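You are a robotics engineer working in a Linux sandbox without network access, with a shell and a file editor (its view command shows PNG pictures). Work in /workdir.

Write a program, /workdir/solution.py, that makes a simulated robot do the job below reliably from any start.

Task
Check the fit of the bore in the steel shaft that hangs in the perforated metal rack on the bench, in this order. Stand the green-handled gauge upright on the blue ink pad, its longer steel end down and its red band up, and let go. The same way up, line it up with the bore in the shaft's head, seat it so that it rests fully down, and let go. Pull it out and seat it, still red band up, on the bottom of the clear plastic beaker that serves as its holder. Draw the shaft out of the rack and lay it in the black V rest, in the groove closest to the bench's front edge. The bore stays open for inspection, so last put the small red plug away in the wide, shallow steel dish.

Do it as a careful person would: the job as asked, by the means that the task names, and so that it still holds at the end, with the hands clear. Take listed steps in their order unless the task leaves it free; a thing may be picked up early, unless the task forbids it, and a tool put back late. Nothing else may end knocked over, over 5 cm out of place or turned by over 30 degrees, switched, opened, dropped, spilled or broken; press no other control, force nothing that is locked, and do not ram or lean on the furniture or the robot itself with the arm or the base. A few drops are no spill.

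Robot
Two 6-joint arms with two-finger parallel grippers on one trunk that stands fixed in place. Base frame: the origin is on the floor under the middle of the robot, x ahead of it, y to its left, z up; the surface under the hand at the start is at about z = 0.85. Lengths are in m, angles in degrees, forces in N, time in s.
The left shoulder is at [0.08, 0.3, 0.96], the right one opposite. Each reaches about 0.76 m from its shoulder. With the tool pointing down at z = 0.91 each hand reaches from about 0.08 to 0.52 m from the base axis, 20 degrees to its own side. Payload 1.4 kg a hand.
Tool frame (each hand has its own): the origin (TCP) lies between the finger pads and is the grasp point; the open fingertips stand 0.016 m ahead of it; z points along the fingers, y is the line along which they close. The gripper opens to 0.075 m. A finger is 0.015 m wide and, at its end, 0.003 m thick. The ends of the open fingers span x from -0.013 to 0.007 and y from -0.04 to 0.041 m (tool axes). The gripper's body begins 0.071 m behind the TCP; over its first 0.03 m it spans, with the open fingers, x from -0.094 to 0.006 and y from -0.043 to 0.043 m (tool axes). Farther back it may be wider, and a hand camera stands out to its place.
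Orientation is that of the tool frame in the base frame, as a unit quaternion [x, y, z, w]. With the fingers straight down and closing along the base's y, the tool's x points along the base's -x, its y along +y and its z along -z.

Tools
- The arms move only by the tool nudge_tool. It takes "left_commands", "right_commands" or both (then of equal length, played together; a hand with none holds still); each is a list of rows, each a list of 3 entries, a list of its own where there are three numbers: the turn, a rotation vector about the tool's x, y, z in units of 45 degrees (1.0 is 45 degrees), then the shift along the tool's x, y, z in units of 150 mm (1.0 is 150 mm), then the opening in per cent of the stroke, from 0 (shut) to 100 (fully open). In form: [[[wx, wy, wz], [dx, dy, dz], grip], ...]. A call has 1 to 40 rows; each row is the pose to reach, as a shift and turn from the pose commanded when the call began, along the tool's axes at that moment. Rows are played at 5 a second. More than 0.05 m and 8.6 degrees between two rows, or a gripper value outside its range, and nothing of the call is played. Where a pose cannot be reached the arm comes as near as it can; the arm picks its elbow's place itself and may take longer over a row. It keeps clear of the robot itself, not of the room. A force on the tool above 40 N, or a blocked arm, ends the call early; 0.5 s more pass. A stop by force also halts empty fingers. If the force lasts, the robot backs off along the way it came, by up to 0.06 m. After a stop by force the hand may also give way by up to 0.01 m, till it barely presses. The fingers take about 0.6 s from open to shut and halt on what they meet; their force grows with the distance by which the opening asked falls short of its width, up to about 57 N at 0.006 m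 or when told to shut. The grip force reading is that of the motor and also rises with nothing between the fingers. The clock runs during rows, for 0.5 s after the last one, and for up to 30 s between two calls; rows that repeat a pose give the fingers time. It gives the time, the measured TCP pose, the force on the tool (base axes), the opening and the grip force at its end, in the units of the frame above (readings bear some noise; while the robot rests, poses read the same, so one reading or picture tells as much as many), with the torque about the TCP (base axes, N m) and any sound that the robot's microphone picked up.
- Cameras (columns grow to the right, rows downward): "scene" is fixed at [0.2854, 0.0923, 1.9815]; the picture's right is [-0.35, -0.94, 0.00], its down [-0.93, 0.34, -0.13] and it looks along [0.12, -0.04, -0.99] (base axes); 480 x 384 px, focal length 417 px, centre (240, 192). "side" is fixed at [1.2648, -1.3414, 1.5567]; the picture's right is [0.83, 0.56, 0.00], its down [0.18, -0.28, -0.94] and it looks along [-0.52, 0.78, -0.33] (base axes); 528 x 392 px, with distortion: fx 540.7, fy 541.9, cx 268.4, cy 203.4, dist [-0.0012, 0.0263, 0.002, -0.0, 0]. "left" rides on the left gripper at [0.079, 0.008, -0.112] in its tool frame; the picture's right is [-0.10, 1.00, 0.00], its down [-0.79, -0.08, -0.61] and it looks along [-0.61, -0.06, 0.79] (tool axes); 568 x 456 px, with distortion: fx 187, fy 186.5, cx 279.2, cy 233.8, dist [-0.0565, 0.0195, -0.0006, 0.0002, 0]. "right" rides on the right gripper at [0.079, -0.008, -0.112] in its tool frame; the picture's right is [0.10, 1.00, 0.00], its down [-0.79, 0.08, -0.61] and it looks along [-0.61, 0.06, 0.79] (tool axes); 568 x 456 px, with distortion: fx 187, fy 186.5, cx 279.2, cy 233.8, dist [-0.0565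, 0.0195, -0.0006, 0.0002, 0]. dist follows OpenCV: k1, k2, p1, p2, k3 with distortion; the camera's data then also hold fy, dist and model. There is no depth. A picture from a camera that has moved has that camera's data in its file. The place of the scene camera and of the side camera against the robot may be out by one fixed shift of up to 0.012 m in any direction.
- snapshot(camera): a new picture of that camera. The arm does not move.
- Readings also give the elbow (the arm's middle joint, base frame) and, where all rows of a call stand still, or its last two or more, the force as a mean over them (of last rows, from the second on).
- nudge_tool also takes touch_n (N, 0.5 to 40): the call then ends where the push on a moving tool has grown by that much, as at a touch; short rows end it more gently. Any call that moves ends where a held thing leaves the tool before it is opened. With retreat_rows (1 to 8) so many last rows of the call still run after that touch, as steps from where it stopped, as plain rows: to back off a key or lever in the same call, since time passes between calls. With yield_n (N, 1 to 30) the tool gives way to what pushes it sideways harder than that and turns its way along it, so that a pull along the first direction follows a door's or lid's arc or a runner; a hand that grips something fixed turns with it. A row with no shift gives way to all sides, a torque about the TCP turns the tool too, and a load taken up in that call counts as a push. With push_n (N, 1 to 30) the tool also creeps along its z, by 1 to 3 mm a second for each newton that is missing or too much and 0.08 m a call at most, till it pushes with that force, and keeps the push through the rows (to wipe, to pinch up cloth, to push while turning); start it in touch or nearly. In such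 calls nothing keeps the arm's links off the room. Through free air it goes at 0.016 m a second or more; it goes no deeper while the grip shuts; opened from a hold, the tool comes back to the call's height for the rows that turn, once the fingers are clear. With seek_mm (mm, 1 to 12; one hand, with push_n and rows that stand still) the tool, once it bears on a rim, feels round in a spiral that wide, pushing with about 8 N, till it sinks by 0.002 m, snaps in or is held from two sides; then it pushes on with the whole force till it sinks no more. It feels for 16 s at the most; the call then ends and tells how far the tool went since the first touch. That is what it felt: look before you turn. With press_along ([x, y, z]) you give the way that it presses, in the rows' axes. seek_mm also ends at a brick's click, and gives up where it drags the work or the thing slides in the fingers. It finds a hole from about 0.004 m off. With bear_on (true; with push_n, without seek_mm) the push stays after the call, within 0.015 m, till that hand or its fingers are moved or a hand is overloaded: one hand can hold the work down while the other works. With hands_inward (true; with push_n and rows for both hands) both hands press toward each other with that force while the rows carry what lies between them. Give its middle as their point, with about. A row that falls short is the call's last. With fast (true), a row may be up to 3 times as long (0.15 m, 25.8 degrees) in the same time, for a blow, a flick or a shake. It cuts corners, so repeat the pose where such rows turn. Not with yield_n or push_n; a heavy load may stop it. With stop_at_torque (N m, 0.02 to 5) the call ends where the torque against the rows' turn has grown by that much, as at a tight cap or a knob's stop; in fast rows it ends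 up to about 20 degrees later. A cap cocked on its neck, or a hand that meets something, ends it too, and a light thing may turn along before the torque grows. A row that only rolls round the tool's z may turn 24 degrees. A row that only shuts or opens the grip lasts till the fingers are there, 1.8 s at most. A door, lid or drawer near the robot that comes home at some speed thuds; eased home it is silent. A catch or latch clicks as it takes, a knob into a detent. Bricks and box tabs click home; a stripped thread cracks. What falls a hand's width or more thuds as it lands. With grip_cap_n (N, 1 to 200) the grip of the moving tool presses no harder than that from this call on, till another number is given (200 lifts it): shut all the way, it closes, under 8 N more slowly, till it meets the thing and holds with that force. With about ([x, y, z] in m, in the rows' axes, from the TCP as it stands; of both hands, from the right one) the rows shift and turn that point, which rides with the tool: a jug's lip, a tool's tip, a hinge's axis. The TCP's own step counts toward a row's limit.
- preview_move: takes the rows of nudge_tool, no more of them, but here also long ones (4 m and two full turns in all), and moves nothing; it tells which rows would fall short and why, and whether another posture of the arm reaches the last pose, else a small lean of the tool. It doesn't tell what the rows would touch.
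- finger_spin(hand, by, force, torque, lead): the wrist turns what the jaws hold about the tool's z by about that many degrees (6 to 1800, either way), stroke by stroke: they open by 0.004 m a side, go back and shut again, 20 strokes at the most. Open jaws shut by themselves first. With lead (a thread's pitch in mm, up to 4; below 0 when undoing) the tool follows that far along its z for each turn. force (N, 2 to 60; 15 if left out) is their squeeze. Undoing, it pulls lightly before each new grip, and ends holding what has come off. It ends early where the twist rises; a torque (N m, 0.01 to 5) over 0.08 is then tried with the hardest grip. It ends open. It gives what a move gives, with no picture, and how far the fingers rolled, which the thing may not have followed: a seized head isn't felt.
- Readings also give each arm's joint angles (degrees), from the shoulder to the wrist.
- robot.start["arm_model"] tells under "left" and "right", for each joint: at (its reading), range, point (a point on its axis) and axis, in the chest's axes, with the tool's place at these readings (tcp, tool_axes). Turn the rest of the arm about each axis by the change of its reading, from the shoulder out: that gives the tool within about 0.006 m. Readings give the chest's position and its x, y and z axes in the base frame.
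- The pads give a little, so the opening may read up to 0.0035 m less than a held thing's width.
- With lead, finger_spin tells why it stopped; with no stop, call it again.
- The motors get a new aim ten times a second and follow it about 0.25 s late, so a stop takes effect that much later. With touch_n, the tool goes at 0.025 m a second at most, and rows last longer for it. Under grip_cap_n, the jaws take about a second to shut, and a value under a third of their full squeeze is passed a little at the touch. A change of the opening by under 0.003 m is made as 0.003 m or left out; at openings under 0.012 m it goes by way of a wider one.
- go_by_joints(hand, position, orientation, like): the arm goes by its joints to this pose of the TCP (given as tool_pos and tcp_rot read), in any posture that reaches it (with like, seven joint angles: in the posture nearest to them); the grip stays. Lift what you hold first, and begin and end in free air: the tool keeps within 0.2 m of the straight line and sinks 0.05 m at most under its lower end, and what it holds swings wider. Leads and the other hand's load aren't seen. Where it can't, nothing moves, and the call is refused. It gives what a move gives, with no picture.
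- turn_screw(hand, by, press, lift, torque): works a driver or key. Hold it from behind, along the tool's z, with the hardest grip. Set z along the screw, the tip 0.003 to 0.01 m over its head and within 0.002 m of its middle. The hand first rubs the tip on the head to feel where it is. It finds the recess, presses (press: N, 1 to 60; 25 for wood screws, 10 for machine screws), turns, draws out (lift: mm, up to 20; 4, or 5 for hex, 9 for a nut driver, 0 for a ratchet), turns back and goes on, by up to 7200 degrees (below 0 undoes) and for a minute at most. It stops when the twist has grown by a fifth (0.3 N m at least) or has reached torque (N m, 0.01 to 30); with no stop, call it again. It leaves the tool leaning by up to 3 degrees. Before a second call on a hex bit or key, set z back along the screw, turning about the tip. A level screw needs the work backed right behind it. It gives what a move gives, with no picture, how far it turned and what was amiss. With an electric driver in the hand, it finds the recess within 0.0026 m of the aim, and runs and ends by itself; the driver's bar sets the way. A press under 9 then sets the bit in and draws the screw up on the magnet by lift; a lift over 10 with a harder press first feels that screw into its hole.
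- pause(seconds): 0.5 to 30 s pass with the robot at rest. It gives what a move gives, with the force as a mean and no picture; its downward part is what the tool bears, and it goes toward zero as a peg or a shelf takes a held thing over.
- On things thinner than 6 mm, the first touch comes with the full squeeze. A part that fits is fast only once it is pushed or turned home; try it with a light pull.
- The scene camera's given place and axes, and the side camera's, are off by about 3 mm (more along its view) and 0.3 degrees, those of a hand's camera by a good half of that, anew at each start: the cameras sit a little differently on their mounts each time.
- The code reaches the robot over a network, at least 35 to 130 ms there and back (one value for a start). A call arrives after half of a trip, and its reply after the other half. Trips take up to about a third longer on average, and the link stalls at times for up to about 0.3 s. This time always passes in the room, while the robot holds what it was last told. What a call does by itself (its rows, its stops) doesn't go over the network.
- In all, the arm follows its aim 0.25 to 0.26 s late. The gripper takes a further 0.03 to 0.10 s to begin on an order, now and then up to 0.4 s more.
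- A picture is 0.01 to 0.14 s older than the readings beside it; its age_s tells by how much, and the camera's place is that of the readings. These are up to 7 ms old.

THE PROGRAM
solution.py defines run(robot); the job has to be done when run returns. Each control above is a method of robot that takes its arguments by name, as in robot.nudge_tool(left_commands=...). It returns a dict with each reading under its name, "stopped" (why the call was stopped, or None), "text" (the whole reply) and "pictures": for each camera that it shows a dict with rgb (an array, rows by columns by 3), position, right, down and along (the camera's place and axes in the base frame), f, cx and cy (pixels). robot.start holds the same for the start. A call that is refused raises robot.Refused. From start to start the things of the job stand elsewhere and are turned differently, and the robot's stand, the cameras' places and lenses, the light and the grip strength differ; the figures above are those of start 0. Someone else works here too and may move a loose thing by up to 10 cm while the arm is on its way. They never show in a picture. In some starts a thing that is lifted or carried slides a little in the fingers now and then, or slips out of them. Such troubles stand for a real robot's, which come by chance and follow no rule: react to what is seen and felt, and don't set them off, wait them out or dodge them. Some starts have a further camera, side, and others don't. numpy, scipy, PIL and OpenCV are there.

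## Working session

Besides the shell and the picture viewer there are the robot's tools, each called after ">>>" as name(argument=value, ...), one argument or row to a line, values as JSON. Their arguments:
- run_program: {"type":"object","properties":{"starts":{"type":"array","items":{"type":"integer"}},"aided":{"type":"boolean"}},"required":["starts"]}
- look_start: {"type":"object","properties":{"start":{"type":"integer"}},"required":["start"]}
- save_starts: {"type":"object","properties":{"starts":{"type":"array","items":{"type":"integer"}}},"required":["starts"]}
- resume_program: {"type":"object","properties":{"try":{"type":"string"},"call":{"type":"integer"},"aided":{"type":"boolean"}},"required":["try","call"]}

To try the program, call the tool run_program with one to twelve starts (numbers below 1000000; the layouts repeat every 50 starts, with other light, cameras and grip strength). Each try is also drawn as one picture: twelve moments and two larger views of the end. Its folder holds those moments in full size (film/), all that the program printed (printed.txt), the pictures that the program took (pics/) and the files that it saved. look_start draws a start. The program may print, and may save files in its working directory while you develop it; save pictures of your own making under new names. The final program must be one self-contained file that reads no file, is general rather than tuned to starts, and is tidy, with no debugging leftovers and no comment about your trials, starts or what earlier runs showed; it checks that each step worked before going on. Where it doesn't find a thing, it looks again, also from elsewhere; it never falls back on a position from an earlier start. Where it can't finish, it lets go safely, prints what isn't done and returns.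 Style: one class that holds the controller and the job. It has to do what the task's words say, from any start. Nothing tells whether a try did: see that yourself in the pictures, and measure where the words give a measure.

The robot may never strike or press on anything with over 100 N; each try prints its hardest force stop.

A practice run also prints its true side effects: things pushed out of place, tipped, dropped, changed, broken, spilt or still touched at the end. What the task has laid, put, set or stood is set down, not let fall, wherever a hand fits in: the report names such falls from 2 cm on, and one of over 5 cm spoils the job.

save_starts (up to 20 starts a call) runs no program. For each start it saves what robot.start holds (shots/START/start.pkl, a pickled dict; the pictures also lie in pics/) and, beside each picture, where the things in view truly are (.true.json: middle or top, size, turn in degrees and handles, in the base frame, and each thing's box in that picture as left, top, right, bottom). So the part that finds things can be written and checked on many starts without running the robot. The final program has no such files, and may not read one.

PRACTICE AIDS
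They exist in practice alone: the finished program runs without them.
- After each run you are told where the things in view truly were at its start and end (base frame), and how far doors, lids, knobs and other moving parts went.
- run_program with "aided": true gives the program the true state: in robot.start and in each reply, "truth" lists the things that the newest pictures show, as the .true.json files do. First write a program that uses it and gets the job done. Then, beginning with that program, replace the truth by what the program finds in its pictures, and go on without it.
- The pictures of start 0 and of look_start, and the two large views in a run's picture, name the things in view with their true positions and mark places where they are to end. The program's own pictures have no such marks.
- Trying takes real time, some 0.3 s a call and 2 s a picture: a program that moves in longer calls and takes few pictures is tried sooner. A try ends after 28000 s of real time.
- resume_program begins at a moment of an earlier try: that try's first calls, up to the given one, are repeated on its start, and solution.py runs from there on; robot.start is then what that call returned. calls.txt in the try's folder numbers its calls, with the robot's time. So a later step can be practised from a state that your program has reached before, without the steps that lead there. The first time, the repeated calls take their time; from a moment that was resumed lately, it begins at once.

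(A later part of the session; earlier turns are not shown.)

```bash
cd /workdir; cat src/c_vision.py src/d_motion.py
```

```text
def new_view(picture):
    """A picture with its camera's pose (x right, y down, z along) and lens."""
    pose = shift(picture["position"])
    axes = np.array([picture["right"], picture["down"], picture["along"]], float).T
    pose[:3, :3] = Rotation.from_matrix(axes).as_matrix()
    rgb = np.asarray(picture["rgb"], np.uint8)
    return Record(rgb=rgb, pose=pose, free=np.ones(rgb.shape[:2], np.uint8), fields={},
                  focal=np.array([picture["f"], picture.get("fy", picture["f"])]),
                  centre=np.array([picture["cx"], picture["cy"]]) - 0.5,
                  lens=np.array(picture.get("dist", np.zeros(5)), float))


def project(view, points):
    """The pixels of points; those that the lens can't show land far outside the picture."""
    local = ((points - place(view.pose)) @ view.pose[:3, :3]).astype(np.float32)
    depth = np.maximum(local[..., 2], 1e-3)
    x, y = np.clip(local[..., 0] / depth, -4, 4), np.clip(local[..., 1] / depth, -4, 4)
    if view.lens.any():
        k1, k2, p1, p2, k3 = view.lens.tolist()
        r2 = x * x + y * y
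        grow = 1 + r2 * (k1 + r2 * (k2 + r2 * k3))
        x, y = (x * grow + 2 * p1 * x * y + p2 * (r2 + 2 * x * x),
                y * grow + 2 * p2 * x * y + p1 * (r2 + 2 * y * y))
    pixels = np.stack([x, y], -1) * view.focal + view.centre
    return np.where(local[..., 2:] > 0.01, np.clip(pixels, -9999, 9999), -9999).astype(np.float32)


def sample(image, pixels, method=cv2.INTER_LINEAR):
    """The image at pixels (m, n, 2); zero outside it."""
    return np.concatenate([cv2.remap(image, part, None, method)
                           for part in np.array_split(pixels, 1 + len(pixels) // 30000)])


def shade(view, kind):
    """How "red", "green", "blue" or "dark" each pixel is, from 0 to 1, whatever the light."""
    image = np.log(cv2.GaussianBlur(view.rgb.astype(np.float32), (0, 0), 0.6) + 12)
    if kind == "dark":
        grey = image.max(2)
        return np.clip((np.percentile(grey[::4, ::4], 75) - grey - 0.4) / 0.7, 0, 1)
    image -= np.median((image - image.mean(2, keepdims=True))[::4, ::4], axis=(0, 1))
    channel = ["red", "green", "blue"].index(kind)
    return np.clip((image[..., channel] - np.delete(image, channel, 2).mean(2)) / 0.5, 0, 1)


def field(view, kind):
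    """A view's shade and edges of one kind: "all" edges, "faint" ones, or those of a shade."""
    if kind not in view.fields:
        if kind in ("all", "faint"):
            image = np.log(view.rgb.astype(np.float32) + 25).mean(2)
        else:
            image = shade(view, kind).astype(np.float32)
        floor = {"all": 0.012, "faint": 0.005}.get(kind, 0.08)
        smooth = cv2.GaussianBlur(image, (0, 0), 0.8)
        slope = np.dstack([cv2.Sobel(smooth, -1, 1, 0), cv2.Sobel(smooth, -1, 0, 1)]) / 8
        slope *= view.free[..., None]
        gx, gy = slope[..., 0], slope[..., 1]
        power = gx * gx + gy * gy
        weight = power / (cv2.dilate(power, np.ones((3, 3))) + 1e-12) / (power + floor ** 2)
        layers = np.dstack([(gx * gx - gy * gy) * weight, 2 * gx * gy * weight, image * view.free])
        view.fields[kind] = Record(slope=slope, floor=floor, layers={0: layers})
    return view.fields[kind]


def trace(term, poses):
    """A term's pixels, unit normals and weights, with its thing at each of the poses."""
    pixels = project(term.view, carry(poses, term.points))
    weights = term.weights * sample(term.view.free, pixels, cv2.INTER_NEAREST)
    if term.directions is None:
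        return pixels, None, weights
    along = project(term.view, carry(poses, term.points + 0.001 * term.directions)) - pixels
    return pixels, along[..., ::-1] * [-1, 1] / (length(along)[..., None] + 1e-6), weights


def agreement(terms, poses, blur, doubt=1.0):
    """How well outlines lie on edges and spots on their shade, from about 0 to 1."""
    total, count = np.zeros(len(poses)), doubt
    for term in terms:
        layers = field(term.view, term.kind).layers
        if blur not in layers:
            gain = np.sqrt(1 + blur * blur / 1.2)
            layers[blur] = cv2.GaussianBlur(layers[0], (0, 0), blur) * np.float32([gain, gain, 1])
        pixels, normals, weights = trace(term, poses)
        seen = sample(layers[blur], pixels)
        if normals is None:
            match = seen[..., 2]
        else:
            nx, ny = normals[..., 0], normals[..., 1]
            match = seen[..., 0] * (nx * nx - ny * ny) + seen[..., 1] * 2 * nx * ny
        total, count = total + (match * weights).sum(-1), count + np.maximum(weights, 0).sum(-1)
    return total / count


def terms_of(model, views, pose):
    return [term for view in views for term in model(view, pose) if len(term.points)]


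def thinned(terms, count):
    """The same terms with about so many outline points in all."""
    step = 1 + sum(len(term.points) for term in terms) // count
    return [term if term.directions is None else Record(
        view=term.view, kind=term.kind, points=term.points[::step],
        directions=term.directions[::step], weights=term.weights[::step] * step) for term in terms]


def search(terms, moved, spread, blurs, seed):
    """The parameters, about zero within their spread, at which the terms agree best."""
    random, elite, crowd = np.random.default_rng(seed), 24, 500
    trials = spread * random.standard_normal((4 * crowd, len(spread)))
    trials[0] = 0
    doubt = 1 + 0.2 * sum(np.abs(term.weights).sum() for term in terms)
    for blur in np.repeat(blurs, 2):
        merit = (agreement(terms, moved(trials), blur, doubt)
                 - 0.004 * ((trials / spread) ** 2).sum(1))
        best = trials[np.argsort(-merit)[:elite]]
        a, b, c, d = random.integers(0, elite, (4, crowd))
        trials = (best[np.minimum(a, b)] + 0.5 * (best[c] - best[d]) * random.random((crowd, 1))
                  + 0.15 * blur / blurs[0] * spread * random.standard_normal((crowd, len(spread)))
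                  * random.random((crowd, 1)))
        trials[:elite] = best
    return best[0]


def nearest_edges(edges, pixels, normals, reach):
    """For points of an outline: how far along the normal an edge lies, and how clear it is."""
    steps = np.arange(-reach, reach + 0.01, 0.5)
    slope = sample(edges.slope, (pixels[:, None] + normals[:, None] * steps[:, None])
                   .astype(np.float32), cv2.INTER_CUBIC)
    across = np.abs((slope * normals[:, None]).sum(-1))
    inner = across[:, 1:-1]
    peak = ((inner >= across[:, :-2]) & (inner > across[:, 2:])
            & (inner > 0.88 * length(slope)[:, 1:-1]))
    merit = peak * inner / (inner + 2 * edges.floor) * np.exp(-(steps[1:-1] / reach) ** 2)
    index = merit.argmax(1) + 1
    before, top, after = (across[np.arange(len(index)), index + k] for k in (-1, 0, 1))
    fine = 0.25 * np.clip((before - after) / np.minimum(before - 2 * top + after, -1e-9), -2, 2)
    return steps[index] + fine, (merit.max(1) > 0) * top ** 2 / (top ** 2 + edges.floor ** 2)


def refine(terms, moved, found, spread):
    """Draws the outlines onto the nearest edges; the six-sided green handle gets some leeway."""
    terms = [term for term in terms if term.directions is not None]
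    for reach in (4, 3, 2.5, 2, 2) if terms else ():
        rows, poses = [], moved(found + np.vstack([0 * spread, np.diag(spread / 100)]))
        for term in terms:
            pixels, normals, weights = trace(term, poses)
            slopes = 100 * ((pixels[1:] - pixels[0]) * normals[0]).sum(-1).T
            leeway = (term.kind == "green") * 0.001 * term.view.focal[0] / length(
                carry(poses[0], term.points) - place(term.view.pose)).mean()
            misses, clear = nearest_edges(field(term.view, term.kind), pixels[0], normals[0],
                                          reach + leeway)
            rows.append((slopes, misses, clear * weights[0] * (np.abs(slopes).max(1) < 200),
                         np.full(len(misses), 0.25 * reach + 2 * leeway)))
        slopes, misses, weights, scales = map(np.concatenate, zip(*rows))
        step = np.zeros(len(spread))
        for _ in range(4):
            trust = weights / (1 + ((misses - slopes @ step) / scales) ** 2)
            step = np.linalg.solve(slopes.T @ (slopes * trust[:, None]) + np.eye(len(spread)),
                                   slopes.T @ (trust * misses) - found / spread)
        found = found + step * spread
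    return found


def fit(model, views, guess, pivot, spread, blurs=(3, 2, 1), seed=0):
    """The pose near a guess at which a model fits the views best, and how well it fits there.

    The spread tells how far the thing may be turned about and shifted along the pivot's axes.
    """
    spread = np.maximum(spread, 1e-6)

    def moved(trials):
        return pivot @ twist(trials) @ inverse(pivot) @ guess

    found = search(thinned(terms_of(model, views, guess), 300), moved, spread, blurs, seed)
    pose = moved(refine(terms_of(model, views, moved(found)), moved, found, spread))
    return pose, agreement(terms_of(model, views, pose), pose[None], 1, 4.0)[0]


def circles(rings, count):
    """Points and tangents on level circles, each given by its height and radius."""
    angle, (height, radius) = np.arange(count) * 2 * np.pi / count, np.transpose(rings)[..., None]
    cos, sin = np.cos(angle) + 0 * radius, np.sin(angle) + 0 * radius
    return (np.stack([radius * cos, radius * sin, height + 0 * cos], -1).reshape(-1, 3),
            np.stack([-sin, cos, 0 * cos], -1).reshape(-1, 3) * np.repeat(radius, count)[:, None]
            * 2 * np.pi / count)


def strokes(lines, step):
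    """Points and steps along straight lines, given as pairs of ends."""
    points, steps = [np.zeros((0, 3))], [np.zeros((0, 3))]
    for first, last in np.reshape(lines, (-1, 2, 3)):
        count = max(1, int(round(length(last - first) / step)))
        points.append(first + np.outer((np.arange(count) + 0.5) / count, last - first))
        steps.append(np.tile((last - first) / count, (count, 1)))
    return np.vstack(points), np.vstack(steps)


def rectangle(half_x, half_y, height):
    corners = np.array([(1, 1, 1), (-1, 1, 1), (-1, -1, 1), (1, -1, 1)]) * [half_x, half_y, height]
    return np.stack([corners, np.roll(corners, -1, 0)], 1)


def contour(sections, eye):
    """The rims and flanks of round sections, as seen from a point in their frame."""
    rings = [ring for bottom, top, lower, upper in sections
             for ring in ((bottom, lower), (top, upper))]
    flanks = []
    for bottom, top, lower, upper in sections:
        share = (lower + (upper - lower) * (eye[2] - bottom) / (top - bottom)) / length(eye[:2])
        for side in (1, -1) if abs(share) < 1 else ():
            spin = turn("z", np.arctan2(eye[1], eye[0]) + side * np.arccos(share))
            flanks.append(carry(spin, np.array([(lower, 0, bottom), (upper, 0, top)])))
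    count = 16 + int(800 * max(radius for _, radius in rings))
    return [np.vstack(part) for part in zip(circles(rings, count), strokes(flanks, 0.003))]


def blocked(view, points, solids, way=1):
    """Whether the line of sight passes through solids before points (way 1) or behind (-1)."""
    rays = place(view.pose) - points
    shares = np.minimum(np.geomspace(0.001, 0.3, 30) / length(rays)[:, None], 1)
    along = points[:, None] + way * rays[:, None] * shares[..., None]
    return np.any([distance_to(solid, along).min(1) < -0.0003 for solid in solids]
                  + [np.zeros(len(points), bool)], 0)


def term_of(view, pose, kind, points, steps, weights, screens, backdrops=()):
    """What a view can show of an outline (with steps along it) or of spots (steps None).

    Points behind the screens or before the backdrops are left out, and an outline counts by
    its length in the picture.
    """
    points = np.asarray(points, float)
    placed = carry(pose, points)
    pixels = project(view, placed)
    weights = weights * np.ones(len(points))
    if steps is not None:
        weights *= np.minimum(length(project(view, carry(pose, points + steps)) - pixels) / 4, 1.5)
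    shown = sample(view.free, pixels[None], cv2.INTER_NEAREST)[0] > 0
    shown[shown] = ~(blocked(view, placed[shown], screens)
                     | blocked(view, placed[shown], backdrops, -1))
    return Record(view=view, kind=kind, points=points[shown], weights=weights[shown],
                  directions=None if steps is None else (steps / length(steps)[:, None])[shown])


def rack_model(holes):
    """The rims of the rack's holes, the slots in its shelf, and its front edges."""
    low, high = holes.min(0) - RACK_MARGIN, holes.max(0) + RACK_MARGIN
    rim, round_steps = circles([(0, HOLE_RADIUS)], 24)
    slot, square_steps = strokes(rectangle(SLOT_HALF, SLOT_HALF, RACK_SHELF - RACK_TOP), 0.006)
    front, front_steps = strokes([[(low[0], y, z - 0.003) for y in (low[1], high[1])]
                                  for z in (RACK_TOP, RACK_SHELF)], 0.01)
    points = np.vstack([(holes[:, None] + np.vstack([rim, slot])).reshape(-1, 3), front])
    steps = np.vstack([np.tile(np.vstack([round_steps, square_steps]), (len(holes), 1)),
                       front_steps])

    def model(view, pose):
        rays = place(view.pose) - points
        crossing = points + rays * (RACK_TOP - points[:, 2:]) / np.maximum(rays[:, 2:], 1e-3)
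        covered = ((crossing > low - 0.003) & (crossing < high + 0.003))[:, :2].all(1)
        shown = np.where(points[:, 2] < RACK_TOP - 0.01, ~covered, rays[:, 2] > 0.015)
        steep = np.minimum(1, 4 * np.abs(rays[:, 2]) / length(rays))
        return [term_of(view, pose, "all", points[shown], steps[shown], steep[shown], [])]
    return model


def thing_model(name, screens):
    """A function that gives the terms of a thing in a view, apart from what the screens hide."""
    def model(view, pose):
        eye = place(inverse(pose) @ view.pose)
        size = 0.012 * view.focal[0] / length(eye)
        terms = [term_of(view, pose, kind, np.array(spots)[:, :3], None,
                         np.array(spots)[:, 3] * size / 4, screens)
                 for kind, spots in SPOTS.get(name, {}).items()]
        if name == "pad":
            outline = strokes(rectangle(PAD_SIZE[0] / 2, PAD_SIZE[1] / 2, PAD_TOP), 0.005)
            return terms + [term_of(view, pose, "blue", *outline, 1, screens)]
        if name == "rest":
            return terms + [term_of(view, pose, "dark", *strokes(rest_lines(eye), 0.006), 1, screens)]
        if name == "shaft" and eye[2] > BORE_MOUTH[1][0]:
            points, steps = circles(BORE_MOUTH, 32)
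            shown = (points[:, :2] @ eye[:2] > 0) == (np.arange(64) >= 32)
            terms.append(term_of(view, pose, "dark", points[shown], steps[shown], 1.5, screens))
        own = solids_of(name, pose) if len(SHAPES[name]) > 1 else []
        for kind, chosen in OUTLINES[name].items():
            backdrops = [own[index] for index in chosen] if kind in ("red", "green") else []
            terms.append(term_of(view, pose, kind, *contour([SHAPES[name][k] for k in chosen], eye),
< truncated lines 288-388 >
...opt_pose(hand)

    # Where the arms are.

    def read_pose(self, hand):
        """The tool's pose as the motors tell it."""
        pose = shift(self.readings[hand + "_tool_pos"])
        pose[:3, :3] = Rotation.from_quat(self.readings[hand + "_tcp_rot"]).as_matrix()
        return pose

    def read_joints(self, hand):
        return solve_joints(inverse(self.arms[hand].foot) @ self.read_pose(hand))

    def pose_at(self, hand, joints, error=None):
        """The tool's true pose at these joint readings."""
        error = self.arms[hand].error if error is None else error
        return shift(error[6:9]) @ self.arms[hand].foot @ links(joints + error[:6])[-1]

    def tool(self, hand):
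        return self.pose_at(hand, self.read_joints(hand))

    def joints_for(self, hand, pose):
        """The joint readings at which the tool truly has this pose."""
        arm = self.arms[hand]
        return solve_joints(inverse(shift(arm.error[6:9]) @ arm.foot) @ pose) - arm.error[:6]

    def gap(self, hand):
        return self.readings[hand + "_finger_gap"]

    # Moving.

    def command_for(self, hand, joints, bias, drag, weight):
        """The poses to ask for, so that the soft joints come to rest at these angles.

        The drag tells, from -1 to 1, which way each joint has turned last.
        """
        frames = links(joints)
        axes = np.stack([frame[..., :3, k] for frame, k in zip(frames, (2, 1, 1, 1, 0, 2))], -2)
        centre = place(frames[-1] @ self.arms[hand].centre)
        levers = np.stack([centre - place(frame) for frame in frames[:6]], -2)
        sag = np.cross(axes, levers)[..., 2] * np.asarray(weight)[..., None] / JOINT_STIFFNESS
        lead = bias + sag + drag * (JOINT_DRAG + LOAD_DRAG * np.abs(sag))
        return self.arms[hand].foot @ links(within_range(joints + lead))[-1]

    def adopt_pose(self, hand):
        """Takes the arm's present pose as its aim."""
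        arm = self.arms[hand]
        arm.aim, arm.bias, arm.drag = self.read_joints(hand), np.zeros(6), np.zeros(6)
        arm.command = self.command_for(hand, arm.aim, arm.bias, arm.drag, arm.weight)

    def call(self, control, **arguments):
        """Works one of the robot's controls; a refusal or an early stop is a setback."""
        try:
            reply = getattr(self.robot, control)(**arguments)
        except self.robot.Refused as refusal:
            raise Setback(f"{control} was refused: {refusal}") from None
        if "left_tool_pos" in reply:
            self.readings = reply
        if reply.get("stopped") or any("out of reach" in key for key in reply):
            raise Setback(f"a move ended early: {reply.get('stopped') or 'out of reach'}")
        for hand, arm in self.arms.items():
            if arm.load and self.gap(hand) < EMPTY_GAP:
                raise Setback(f"the {arm.load.name} has left the {hand} hand")
        return reply

    def hop(self, hand, command):
        """Commands one pose outright."""
        self.arms[hand].command = command
        self.call("go_by_joints", hand=hand, position=place(command).tolist(),
                  orientation=Rotation.from_matrix(command[:3, :3]).as_quat().tolist(),
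                  like=list(self.readings[hand + "_joint angles"]))

    def nudge(self, plans):
        """Commands rows of poses, and the fingers' opening, for one hand or both."""
        commands = {}
        for hand, poses in plans.items():
            arm = self.arms[hand]
            commands[hand + "_commands"] = [
                [(row[:3] / (45 * DEG)).tolist(), (row[3:] / 0.15).tolist(),
                 float(100 * arm.opening / STROKE)]
                for row in untwist(inverse(arm.command) @ poses)]
            arm.command = poses[-1]
        self.call("nudge_tool", **commands)

    def move(self, paths, weights=None, hops=False):
        """Plays rows of joint angles, while the weight that each hand bears changes evenly.

        Rows of nudge_tool take a heavy load's sag for a blocked arm, so such a load hops.
        """
        count, plans = max(map(len, paths.values())), {}
        for hand, path in paths.items():
            arm = self.arms[hand]
            if slack(np.array(path)).min() < -3 * DEG:
                raise Setback(f"the {hand} arm can't reach")
            path = within_range(np.vstack([path] + [path[-1]] * (count - len(path))))
            biases, drags = [], []
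            for step in np.diff(np.vstack([arm.aim, path]), axis=0):
                arm.drag = np.clip(arm.drag + step / (0.25 * DEG), -1, 1)
                arm.bias = arm.bias * np.exp(-np.abs(step) / (15 * DEG))
                biases.append(arm.bias)
                drags.append(arm.drag)
            loads = np.linspace(arm.weight, (weights or {}).get(hand, arm.weight), count + 1)
            plans[hand] = self.command_for(hand, path, np.array(biases), np.array(drags), loads[1:])
            arm.aim, arm.weight, hops = path[-1], loads[-1], hops or loads[-1] > LIGHT_LOAD
        if hops:
            for row, hand in itertools.product(range(count), plans):
                self.hop(hand, plans[hand][row])
        else:
            for first in range(0, count, 40):
                self.nudge({hand: poses[first:first + 40] for hand, poses in plans.items()})

    def pace(self, hand, path, speed):
        """Rows along a way of joint angles, eased at both ends, at a speed in m/s at most."""
        path = np.vstack([self.arms[hand].aim, path])
        marks = np.linspace(0, len(path) - 1, 12 * len(path) - 11)
        path = np.column_stack([np.interp(marks, range(len(path)), column) for column in path.T])
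        poses = links(path)[-1]
        steps = untwist(inverse(poses[:-1]) @ poses[1:])
        turning = np.maximum(length(steps[:, :3]), np.abs(np.diff(path, axis=0)).max(1))
        rows = np.r_[0, np.cumsum(np.maximum(length(steps[:, 3:]) / (speed / 5),
                                             turning / min(5.5 * DEG, speed * 0.9)) + 1e-9)]
        count = int(np.ceil(rows[-1])) + (2 if rows[-1] > 2 else 0)
        ease = np.minimum(1, np.minimum(np.arange(1, count + 1), np.arange(count, 0, -1)) / 3)
        marks = np.cumsum(ease) / ease.sum() * rows[-1]
        return np.column_stack([np.interp(marks, rows, column) for column in path.T])

    def glide(self, hand, poses, speed=0.05):
        """Takes the tool through one or more poses on straight lines."""
        poses = [self.pose_at(hand, self.arms[hand].aim), *np.reshape(poses, (-1, 4, 4))]
        path = self.joints_for(hand, np.vstack([between(first, last, 8)
                                                for first, last in zip(poses, poses[1:])]))
        self.move({hand: self.pace(hand, path, speed)})

    def bear(self, weights, rows=5):
        """Lets hands take up or give up weight, in newtons, where they are."""
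        self.move({hand: [self.arms[hand].aim] * rows for hand in weights}, weights)

    def miss(self, hand):
        """How far the tool rests from where it was sent."""
        return place(self.tool(hand)) - place(self.pose_at(hand, self.arms[hand].aim))

    def settle(self, hand, across=0.0015, height=0.004, tries=6):
        """Corrects the command in free air until the tool rests where it was sent."""
        arm = self.arms[hand]
        for _ in range(tries):
            miss, joints = self.miss(hand), self.read_joints(hand)
            if length(miss[:2]) < across and abs(miss[2]) < height:
                return
            goal, arm.aim = arm.aim, joints
            arm.bias = arm.bias + 0.6 * np.clip(goal - joints, -2 * DEG, 2 * DEG)
            self.move({hand: [goal] * (1 if arm.weight > LIGHT_LOAD else 2)})

    def open_to(self, hand, opening):
        """Sets the fingers' opening and gives them time."""
        self.arms[hand].opening = opening
        self.nudge({hand: np.array([self.arms[hand].command] * 3)})

    # Keeping clear.

    def obstacles(self, ignore=()):
        """The furniture, and the things that no hand holds."""
        solids = [box((-1, -2, 0), (2, 2, BENCH)), box((-1, -0.15, 0), (0.13, 0.15, 3)),
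                  box((-1, -0.5, 0), (0.13, 0.5, 0.92))]
        if self.holes is None:
            return solids + [box((0.5, -2, 0), (2, 2, 1.05))]
        (front, right, _), (back, left, _) = self.holes.min(0), self.holes.max(0)
        solids += [box((front - 0.057, right - 0.06, 0), (back + 0.06, left + 0.06, RACK_TOP)),
                   box((front - 0.057, right - 0.085, 0), (back, right, BENCH + 0.012)),
                   box((front - 0.075, left + 0.07, 0), (2, 2, 0.96)),
                   box((front + 0.02, left + 0.09, 0), (2, 2, 1.5)),
                   box((front + 0.18, -2, 0), (2, right, 1.0))]
        held = [arm.load.name for arm in self.arms.values() if arm.load]
        for name, pose in self.things.items():
            if name not in held and name not in ignore:
                solids += solids_of(name, pose)
        return solids

    def balls(self, hand, joints, gap, load=None):
        arm = self.arms[hand]
        if load:
            load = balls_of(load.name, inverse(load.grip))
        centres, radii = arm_balls(joints + arm.error[:6], gap, load)
        return centres + place(arm.foot) + arm.error[6:9], radii

    def clearance(self, hand, joints, gap, solids, load=None, other=True):
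        """The room that an arm has at each set of joint angles; the fingertips need less."""
        centres, radii = self.balls(hand, joints, gap, load)
        room = np.min([distance_to(solid, centres) for solid in solids], 0)
        if other:
            arm = self.arms[OTHER[hand]]
            others, sizes = self.balls(OTHER[hand], self.read_joints(OTHER[hand]),
                                       self.gap(OTHER[hand]), arm.load if other == "laden" else None)
            room = np.minimum(room, apart(centres, others, sizes))
        return ((room - radii) / np.clip(radii / 0.009, 0.3, 1)).min(-1)

    def route(self, hand, goal):
        """Joint angles that lead round all obstacles to the goal."""
        arm, solids = self.arms[hand], self.obstacles()

        def room(joints):
            return self.clearance(hand, joints, self.gap(hand), solids, arm.load, "laden")

        ends = np.array([arm.aim, goal])
        at_ends = room(ends) - 0.003

        def free(joints):
            allowed = at_ends + 0.06 * np.abs(joints[:, None] - ends).max(-1)
            return room(joints) > np.minimum(allowed.min(1), 0.025)

        for scatter in (0.2, 0.35, 0.5):
            share = np.clip(self.random.uniform(-0.3, 1.3, (120, 1)), 0, 1)
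            nodes = ends[0] + share * (ends[1] - ends[0]) + scatter * self.random.random((120, 1)) \
                * (self.random.standard_normal((120, 6)) * 0.7 + [0, -1, -0.7, 0.7, 0, 0])
            nodes = nodes[slack(nodes) > 0]
            nodes = np.vstack([ends, nodes[free(nodes)]])
            spans = length((nodes[:, None] - nodes) * [1, 1, 0.8, 0.5, 0.4, 0.25])
            queue, reached = [(0.0, 0.0, (0,))], set()
            while queue:
                _, cost, path = heapq.heappop(queue)
                if path[-1] in reached:
                    continue
                if len(path) > 1:
                    first, last = nodes[list(path[-2:])]
                    count = 2 + int(np.abs(last - first).max() / (1.5 * DEG))
                    if not free(np.linspace(first, last, count)).all():
                        continue
                if path[-1] == 1:
                    return nodes[list(path[1:])]
                reached.add(path[-1])
                for node in set(range(len(nodes))) - reached:
                    further = cost + spans[path[-1], node] + 0.05
                    heapq.heappush(queue, (further + spans[node, 1], further, path + (node,)))
        raise Setback(f"the {hand} arm has no free way")

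    def travel(self, hand, pose):
        """Takes the tool to a pose by a free way."""
        speed = 0.1 if self.arms[hand].load else 0.16
        self.move({hand: self.pace(hand, self.route(hand, self.joints_for(hand, pose)), speed)})

    def park(self, hand):
        side = HANDS[hand]
        pose = aim([0.28, 0.56 * side, 1.15], 50 * DEG * side, 45 * DEG)
        if length(place(self.tool(hand)) - place(pose)) > 0.04:
            self.travel(hand, pose)

    # Looking.

    def look(self, camera):
        """A new picture, with the camera's true pose as far as it is known."""
        view = new_view(self.call("snapshot", camera=camera)["pictures"][camera])
        view.camera = camera
        if camera in HANDS:
            view.joints = self.read_joints(camera)
            view.mount = inverse(self.arms[camera].foot @ links(view.joints)[-1]) @ view.pose
            view.pose = self.arms[camera].mount = view.mount
            for side in (1, -1):
                finger = (FINGER_HULL + [0, self.gap(camera) / 2, 0]) * [1, side, 1]
                cv2.fillConvexPoly(view.free, cv2.convexHull(
                    project(view, finger).astype(np.int32)), 0)
            view.free[int(project(view, np.array(BODY_EDGE))[1]):] = 0
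            view.pose = self.camera_pose(view, self.arms[camera].error)
        else:
            view.pose = self.scene_fix @ view.pose
        for hand in set(HANDS) - {camera}:
            centres, radii = self.balls(hand, self.read_joints(hand), self.gap(hand))
            depths = np.maximum((centres - place(view.pose)) @ axis_of(view.pose), 0.03)
            for pixel, size in zip(project(view, centres), radii / depths * view.focal[0]):
                cv2.circle(view.free, (int(pixel[0]), int(pixel[1])), int(1.15 * size + 2), 0, -1)
        for hand, arm in self.arms.items():
            if arm.load:
                self.things[arm.load.name] = self.tool(hand) @ inverse(arm.load.grip)
        return view

    def camera_pose(self, view, error):
        return self.pose_at(view.camera, view.joints, error) @ view.mount @ twist(error[9:])

    def sight(self, view):
        """Fixes a hand's view on the rack's holes and calibrates that arm with it."""
        arm = self.arms[view.camera]
        spread = np.r_[[DEG] * 3, [0.004] * 3] * (3.0, 1.5, 0.7)[min(len(arm.sightings), 2)]
        pivot = place(self.pose_at(view.camera, view.joints))
        pose, quality = sight_rack(view, self.holes, pivot, spread)
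        if quality < 0.3:
            return False
        view.pose = pose
        arm.sightings.append(Record(camera=view.camera, joints=view.joints, mount=view.mount,
                                    pose=pose))

        def misses(error):
            return np.concatenate(
                [untwist(inverse(seen.pose) @ self.camera_pose(seen, error)) / SIGHTING_SPREAD
                 for seen in arm.sightings] + [(error - ERROR_MEAN) / ERROR_SPREAD])
        arm.error = least_squares(misses, arm.error, x_scale=ERROR_SPREAD, loss="soft_l1",
                                  f_scale=2).x
        return True
```

```bash
cd /workdir; cat src/e_survey.py src/f_plan.py
```

```text
    def wake(self):
        """Raises both hands and swings them aside."""
        self.move({hand: self.pace(hand, self.joints_for(
            hand, lift(np.linspace(0.01, 0.08, 8)) @ self.tool(hand)), 0.1) for hand in HANDS})
        for waypoint in ([0.36, 0.3, 1.1, 0], [0.28, 0.56, 1.15, 50 * DEG]):
            self.move({hand: self.pace(hand, [self.joints_for(hand, aim(
                np.multiply(waypoint[:3], [1, side, 1]), waypoint[3] * side, 45 * DEG))], 0.16)
                for hand, side in HANDS.items()})

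    def fix_frame(self):
        """Finds the rack and calibrates the fixed camera on it."""
        view = self.look("scene")
        holes, _ = find_rack(view)
        pose, quality = sight_rack(view, holes, place(view.pose), SCENE_SPREAD)
        if quality < 0.2:
            raise Setback("the rack isn't seen")
        self.holes, self.scene_fix = holes, pose @ inverse(view.pose)

    def tour(self, hand):
        """Shows a hand's camera the bench and the rack from several sides, new ones each time."""
        side, arm = HANDS[hand], self.arms[hand]
        foot = place(arm.foot)
        bearing = np.arctan2(*(self.holes[:6].mean(0) + [0.08, 0, 0] - foot)[1::-1])
        scatter = np.array([0, 0, 10, 12, 0, 0]) * bool(arm.sightings)
        views, arm.opening = [], STROKE
        for stop in CALIBRATION_STOPS:
            reach, height, swing, yaw, pitch, roll = stop + scatter * self.random.uniform(-1, 1, 6)
            swing = bearing + side * swing * DEG
            point = [foot[0] + reach * np.cos(swing), foot[1] + reach * np.sin(swing), height]
            pose = aim(point, swing + side * yaw * DEG, pitch * DEG, side * roll * DEG)
            joints = self.joints_for(hand, pose)
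            if slack(joints) > 0 and self.clearance(hand, joints, STROKE, self.obstacles(),
                                                    other="laden") > 0.02:
                self.travel(hand, pose)
                self.move({hand: [arm.aim]})
                views.append(self.look(hand))
                self.sight(views[-1])
        self.park(hand)
        return views

    # Finding things.

    def model_of(self, name):
        """A thing's model, without what the rack and the other things hide of it."""
        low, high = self.holes.min(0) - RACK_MARGIN, self.holes.max(0) + RACK_MARGIN
        screens = [box((low[0], low[1], 0), high)]
        for other, pose in self.things.items():
            if other not in (name, "pad", "rest"):
                screens += solids_of(other, pose)
        return thing_model(name, screens)

    def track(self, name, views, spread, pivot=None, least=0.0):
        """Corrects a thing's pose within a spread of turns and shifts, and tells how well it fits.

        A fit that is uncertain, or no better than the least asked, changes nothing and gives 0.
        """
        pose = self.things[name]
        pivot = middle_of(name, pose) if pivot is None else pivot
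        pose, quality = fit(self.model_of(name), views, pose, pivot,
                            np.multiply(spread, SPREAD_UNITS))
        if quality <= max(CERTAINTY[name], least):
            return 0.0
        self.things[name] = pose
        return quality

    def target(self, kind):
        return site_at(kind, self.things[SEATS[kind].bearer] @ SEATS[kind].pose)

    def seats_for(self, name):
        return [kind for thing, kind, _ in STEPS
                if thing == name and SEATS[kind].bearer in self.things]

    def seat_of(self, name):
        """The kind of place where a thing rests, as its pose tells."""
        pose = self.things[name]
        for kind in self.seats_for(name):
            seat = self.target(kind).path[0]
            offset = place(pose) - place(seat)
            level = abs(offset[2]) < 0.008 and axis_of(pose) @ axis_of(seat) > np.cos(16 * DEG)
            if length(offset[:2]) < SEATS[kind].room and (level or kind == "dish"):
                return kind
        return "rack" if name == "shaft" and pose[2, 2] > 0.9 else "bench"

    def guesses(self, name, views):
        """Lists of poses that a thing may have, with a spread; the likelier ones come first."""
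        turning = 10 * (name in ("gauge", "pad"))
        if name in self.things:
            lying = abs(self.things[name][2, 2]) < 0.5
            yield [self.things[name]], (0, 0, 3 * (lying or name == "pad"), 3, 3, 0)
        if name == "shaft":
            poses, model = shift(self.holes - [0, 0, SHAPES[name][5][0]]), self.model_of(name)
            merits = [agreement(terms_of(model, views, pose), pose[None], 1.5, 4.0)[0]
                      for pose in poses]
            yield poses[np.argsort(merits)[-2:]], (0, 0, 0, 1, 1, 0)
        else:
            posture = POSTURES["gauge"][0] if name == "gauge" else np.eye(4)
            yield scour(name, views, posture, BENCH), (0, 0, turning, 4, 4, 0)
        for kind in self.seats_for(name):
            yield self.target(kind).path[:1], (4, 4, 0, 5, 5, 2)
        for level in (BENCH + 0.004, RACK_TOP):
            for posture in POSTURES.get(name, ()):
                yield scour(name, views, posture, level, 3), (4, 4, 10, 5, 5, 4)

    def locate(self, name, views):
        """Searches the pictures for a thing: its likeliest pose, and whether that is sure."""
        model, best, found = self.model_of(name), 0.0, None
        for poses, spread in self.guesses(name, views):
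            for guess in poses:
                pose, quality = fit(model, views, guess, middle_of(name, guess),
                                    np.multiply(spread, SPREAD_UNITS))
                if quality > best + 0.02:
                    best, found = quality, pose
            if best > 1.3 * CERTAINTY[name]:
                break
        return found, best > 1.3 * CERTAINTY[name]

    def survey(self):
        """Looks the bench over and finds the things; a step whose work is undone is open again."""
        if self.holes is None:
            self.fix_frame()
        views, doubts = [self.look("scene")], {}
        for hand, arm in self.arms.items():
            if not arm.load:
                views += self.tour(hand)
        loose = [name for name in CERTAINTY if not self.holder(name)]
        for name in loose:
            pose, sure = self.locate(name, views)
            if sure:
                self.things[name] = pose
            else:
                doubts[name] = [guess for guess in (self.things.get(name), pose) if guess is not None]
        self.unseen = set(doubts)
        for name, guesses in doubts.items():
            for self.things[name] in guesses:
                lying = abs(self.things[name][2, 2]) < 0.5
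                if self.look_closer(name, (0, 0, 3 * (lying or name == "pad"), 4, 4, lying)):
                    self.unseen.remove(name)
                    break
            else:
                self.things.update({name: guess for guess in guesses[:1]})
        for name in set(loose) - self.unseen:
            if self.seat_of(name) != self.seats.get(name):
                self.done.discard(self.seats.get(name))
                self.seats[name] = self.seat_of(name)

    def anchor(self, view, name):
        """Corrects a view's pose so that it shows a thing just where that is known to be."""
        pose = self.things[name]
        if not self.track(name, [view], (0.1, 0.1, 0, 4, 4, 3)):
            return False
        view.pose = pose @ inverse(self.things[name]) @ view.pose
        self.things[name] = pose
        return True

    def watch(self, hand, point, dips, along, floor=BENCH):
        """Pictures a point from above with an empty hand, best along a line; [] if it can't."""
        yaw, dip, far, roll, aside = combinations(
            np.arange(-150, 151, 10) * DEG, np.multiply(dips, DEG),
            (0.12, 0.15, 0.2, 0.27, 0.35, 0.45), np.arange(-180, 1, 30) * DEG,
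            (-32 * DEG, -18 * DEG))
        cameras = aim(point, yaw, dip, roll) @ lift(-far) @ turn("x", aside)
        poses = cameras @ inverse(self.arms[hand].mount)
        joints = self.joints_for(hand, poses)
        merit = np.abs(axis_of(aim(point, yaw, 0)) @ along) / length(along) - 2 * far
        order = np.argsort(-merit)
        order = order[slack(joints[order]) > 4 * DEG]
        solids = self.obstacles() + [box((-2, -2, 0), (2, 2, floor))]
        room = self.clearance(hand, joints[order], self.gap(hand), solids, other="laden")
        if not (room > 0.035).any():
            return []
        self.travel(hand, poses[order[room > 0.035][0]])
        self.move({hand: [self.arms[hand].aim]})
        return [self.look(hand)]

    def look_closer(self, name, spread):
        """Whether an empty hand, the nearer one first, finds a thing where it should be."""
        point = place(middle_of(name, self.things[name]))
        for hand in sorted(HANDS, key=lambda hand: -HANDS[hand] * point[1]):
            if not self.arms[hand].load:
                if not self.arms[OTHER[hand]].load:
                    self.park(OTHER[hand])
                views = self.watch(hand, point, (35, 50, 65), point - place(self.arms[hand].foot),
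                                   BENCH + 0.13)
                self.park(hand)
                if views and self.track(name, views, spread):
                    return True
        return False

    def confirm(self, name, views, spread):
        """Finds a thing where it should be; if the views don't show it, a hand looks closer."""
        if not (self.track(name, views, spread) or self.look_closer(name, spread)):
            raise Setback(f"the {name} isn't where it should be")

    # Choosing grips.

    def stances(self, hand, name, grips, site, limit=3000):
        """The ways in which a hand can serve a site, cheapest first.

        Each is a grip's number, that grip spun about the thing's axis, and a cost.
        """
        number, spin = combinations(np.flatnonzero(np.isfinite(grips.cost)),
                                    np.arange(0, 360, GRIP_STEPS[name][1]) * DEG)
        holds = turn("z", spin) @ grips.poses[number]
        poses = np.concatenate([[site.path[0] @ holds @ lift(-BACK_OFF)],
                                site.path[:, None] @ holds])
        joints = self.joints_for(hand, poses)
        spare = slack(joints).min(0)
        swing = np.abs(np.diff(joints, axis=0)).max((0, 2))
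        cost = (site.cost + (8 * DEG / np.maximum(spare - 1.5 * DEG, 0.2 * spare)) ** 2
                + (swing / (30 * DEG)) ** 2 + (poses[1, :, 2, 1] / 0.5) ** 2
                + 0.3 * (joints[1, :, 4] / (60 * DEG)) ** 2)
        if site.kind == "bore":
            cost += np.maximum(grips.lean[number] / (30 * DEG) - 1, 0)
        solids = self.obstacles(ignore=[name])
        chosen = np.flatnonzero((spare > 0) & (swing < 45 * DEG))
        tips = carry(poses[1, chosen], np.array([(-0.003, 0, 0.012), (-0.044, 0, -0.1)]))
        chosen = chosen[np.min([distance_to(solid, tips) for solid in solids], (0, 2)) > 0.001]
        chosen = chosen[np.argsort((cost + grips.cost[number])[chosen])[:limit]]
        joints = joints[:, chosen]
        gap = np.minimum(grips.width[number[chosen]] + site.spare, STROKE)
        room = np.minimum(
            self.clearance(hand, joints[[0, 1, -1]], gap, solids, other=False).min(0),
            self.clearance(hand, joints[1], gap, solids_of(name, site.path[0]), other=False))
        cost = cost[chosen] + (0.012 / np.maximum(room, 1e-4)) ** 2 + (0.007 / np.maximum(room, 1e-4)) ** 4
        order = np.argsort(cost)
        order = order[room[order] > 0.0005]
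        return Record(number=number[chosen][order], holds=holds[chosen][order], cost=cost[order],
                      joints=joints[:, order], gap=gap[order])

    def best_stances(self, hand, name, grips, sites):
        """For each grip the cheapest stance at any of the sites, and the costs of these."""
        best, costs = {}, np.full(len(grips.cost), np.inf)
        for site in sites:
            found = self.stances(hand, name, grips, site)
            for number, first in zip(*np.unique(found.number, return_index=True)):
                if found.cost[first] < costs[number]:
                    costs[number] = found.cost[first]
                    best[number] = Record(hand=hand, site=site, hold=found.holds[first],
                                          width=grips.width[number], lean=grips.lean[number],
                                          gap=found.gap[first])
        return best, costs

    def present_grip(self, hand):
        """A list of grips that holds just the one which a hand has."""
        load = self.arms[hand].load
        return Record(poses=load.grip[None], width=np.array([load.width]), cost=np.zeros(1),
                      height=load.grip[2, 3:], lean=np.array([load.lean]))

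    def cheapest(self, hand, sites):
        """The best stance in which a hand can bring its load to any of the sites, if any."""
        name = self.arms[hand].load.name
        return self.best_stances(hand, name, self.present_grip(hand), sites)[0].get(0)

    def least_cost(self, name, site):
        """What it costs to serve a site with the best grip of either hand."""
        return min(self.stances(hand, name, grips_of(name), site).cost.min(initial=np.inf)
                   for hand in HANDS)

    def holder(self, name):
        return next((hand for hand, arm in self.arms.items()
                     if arm.load and arm.load.name == name), None)

    def sources(self, hand, name):
        """The sites that stand for the place where a thing rests now."""
        if self.seats[name] == "rack":
            return rack_sites(self.things[name], place(self.arms[hand].foot))
        return [site_at(self.seats[name], self.things[name])]

    def plan(self, name, targets):
        """A cost and the stances that bring a thing to a target; four, if it changes hands."""
        grips, holder = grips_of(name), self.holder(name)
        if holder:
            grips = Record(**{key: np.concatenate([values, vars(grips)[key]])
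                              for key, values in vars(self.present_grip(holder)).items()})
            takes = {hand: ({0: None}, np.where((np.arange(len(grips.cost)) == 0)
                                                & (hand == holder), 0, np.inf)) for hand in HANDS}
        else:
            takes = {hand: self.best_stances(hand, name, grips, self.sources(hand, name))
                     for hand in HANDS}
        puts = {hand: self.best_stances(hand, name, grips, targets) for hand in HANDS}
        plans = []
        for hand in HANDS:
            total = grips.cost + takes[hand][1] + puts[hand][1]
            if np.isfinite(total.min()):
                number = total.argmin()
                plans.append((total.min(), [takes[hand][0][number], puts[hand][0][number]]))
        for hand in HANDS if name != "plug" else ():
            costs = [grips.cost + takes[hand][1], grips.cost + puts[OTHER[hand]][1]]
            bound = min([cost for cost, _ in plans], default=np.inf) - HANDOVER_COST
            for cost, numbers, stances in self.handovers(hand, name, grips, costs, bound):
                plans.append((cost + HANDOVER_COST, [takes[hand][0][numbers[0]], *stances,
                                                     puts[OTHER[hand]][0][numbers[1]]]))
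        return min(plans, key=lambda plan: plan[0], default=(np.inf, None))

    def plan_aside(self, name):
        """The same for a free spot of the bench, or for the pad that the thing came from."""
        holder, solids = self.holder(name), self.obstacles(ignore=[name])[1:]
        edge = self.holes[0, 0] - BENCH_FRONT
        source = self.arms[holder].load.source if holder else None
        plans = []
        for extra, posture in (0, POSTURES[name][-1]), (3, POSTURES[name][0]):
            x, y, yaw = combinations(edge + np.arange(0.06, 0.26, 0.03), np.arange(-15, 16) * 0.03,
                                     np.arange(1 if posture[2, 2] > 0.5 else 4) * 90 * DEG)
            poses = resting(x, y, yaw, posture)
            points = carry(poses, balls_of(name, np.eye(4))[:, :3])
            room = np.min([distance_to(solid, points) for solid in solids]
                          + [points[..., 0] - edge], (0, 2))
            cost = extra + (np.hypot(x - 0.4, y) / 0.4) ** 2 + (0.05 / np.maximum(room, 0.01)) ** 2
            sites = [site_at("bench", poses[k], cost[k]) for k in np.argsort(cost)
                     if room[k] > 0.04][:80:10]
            plans.append(self.plan(name, sites + [source] * bool(source and source.kind == "pad")))
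        return min(plans, key=lambda plan: plan[0])

    def handovers(self, giver, name, grips, costs, bound):
        """Ways to pass a thing to the other hand, given what each grip costs either hand."""
        hands = giver, OTHER[giver]
        for point in HANDOVER_POINTS if costs[0].min() + costs[1].min() < bound else ():
            site = air_site(name, point)
            sides = [self.stances(hand, name, Record(**{**vars(grips), "cost": cost}), site, 1000)
                     for hand, cost in zip(hands, costs)]
            first, second = combinations(*(np.arange(len(side.cost)) for side in sides))
            numbers = sides[0].number[first], sides[1].number[second]
            spacing = np.abs(grips.height[numbers[0]] - grips.height[numbers[1]])
            total = (sides[0].cost[first] + sides[1].cost[second] + costs[0][numbers[0]]
                     + costs[1][numbers[1]] + (0.04 / (spacing + 1e-3)) ** 4)
            order = np.argsort(total)[:4000]
            for pairs in np.array_split(order[total[order] < bound], 10):
                (ours, sizes), (theirs, _) = (
                    self.balls(hand, side.joints[1, index[pairs]], side.gap[index[pairs]])
                    for hand, side, index in zip(hands, sides, (first, second)))
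                room = (apart(ours, theirs, sizes) - sizes).min(-1)
                if (room > 0.012).any():
                    rated = np.where(room > 0.012, total[pairs] + (0.02 / room) ** 2, np.inf)
                    pair, bound = pairs[rated.argmin()], rated.min()
                    yield bound, [number[pair] for number in numbers], [
                        Record(hand=hand, site=site, hold=side.holds[index[pair]],
                               width=grips.width[number[pair]], lean=grips.lean[number[pair]],
                               gap=side.gap[index[pair]])
                        for hand, side, index, number in zip(hands, sides, (first, second), numbers)]
                    break
```

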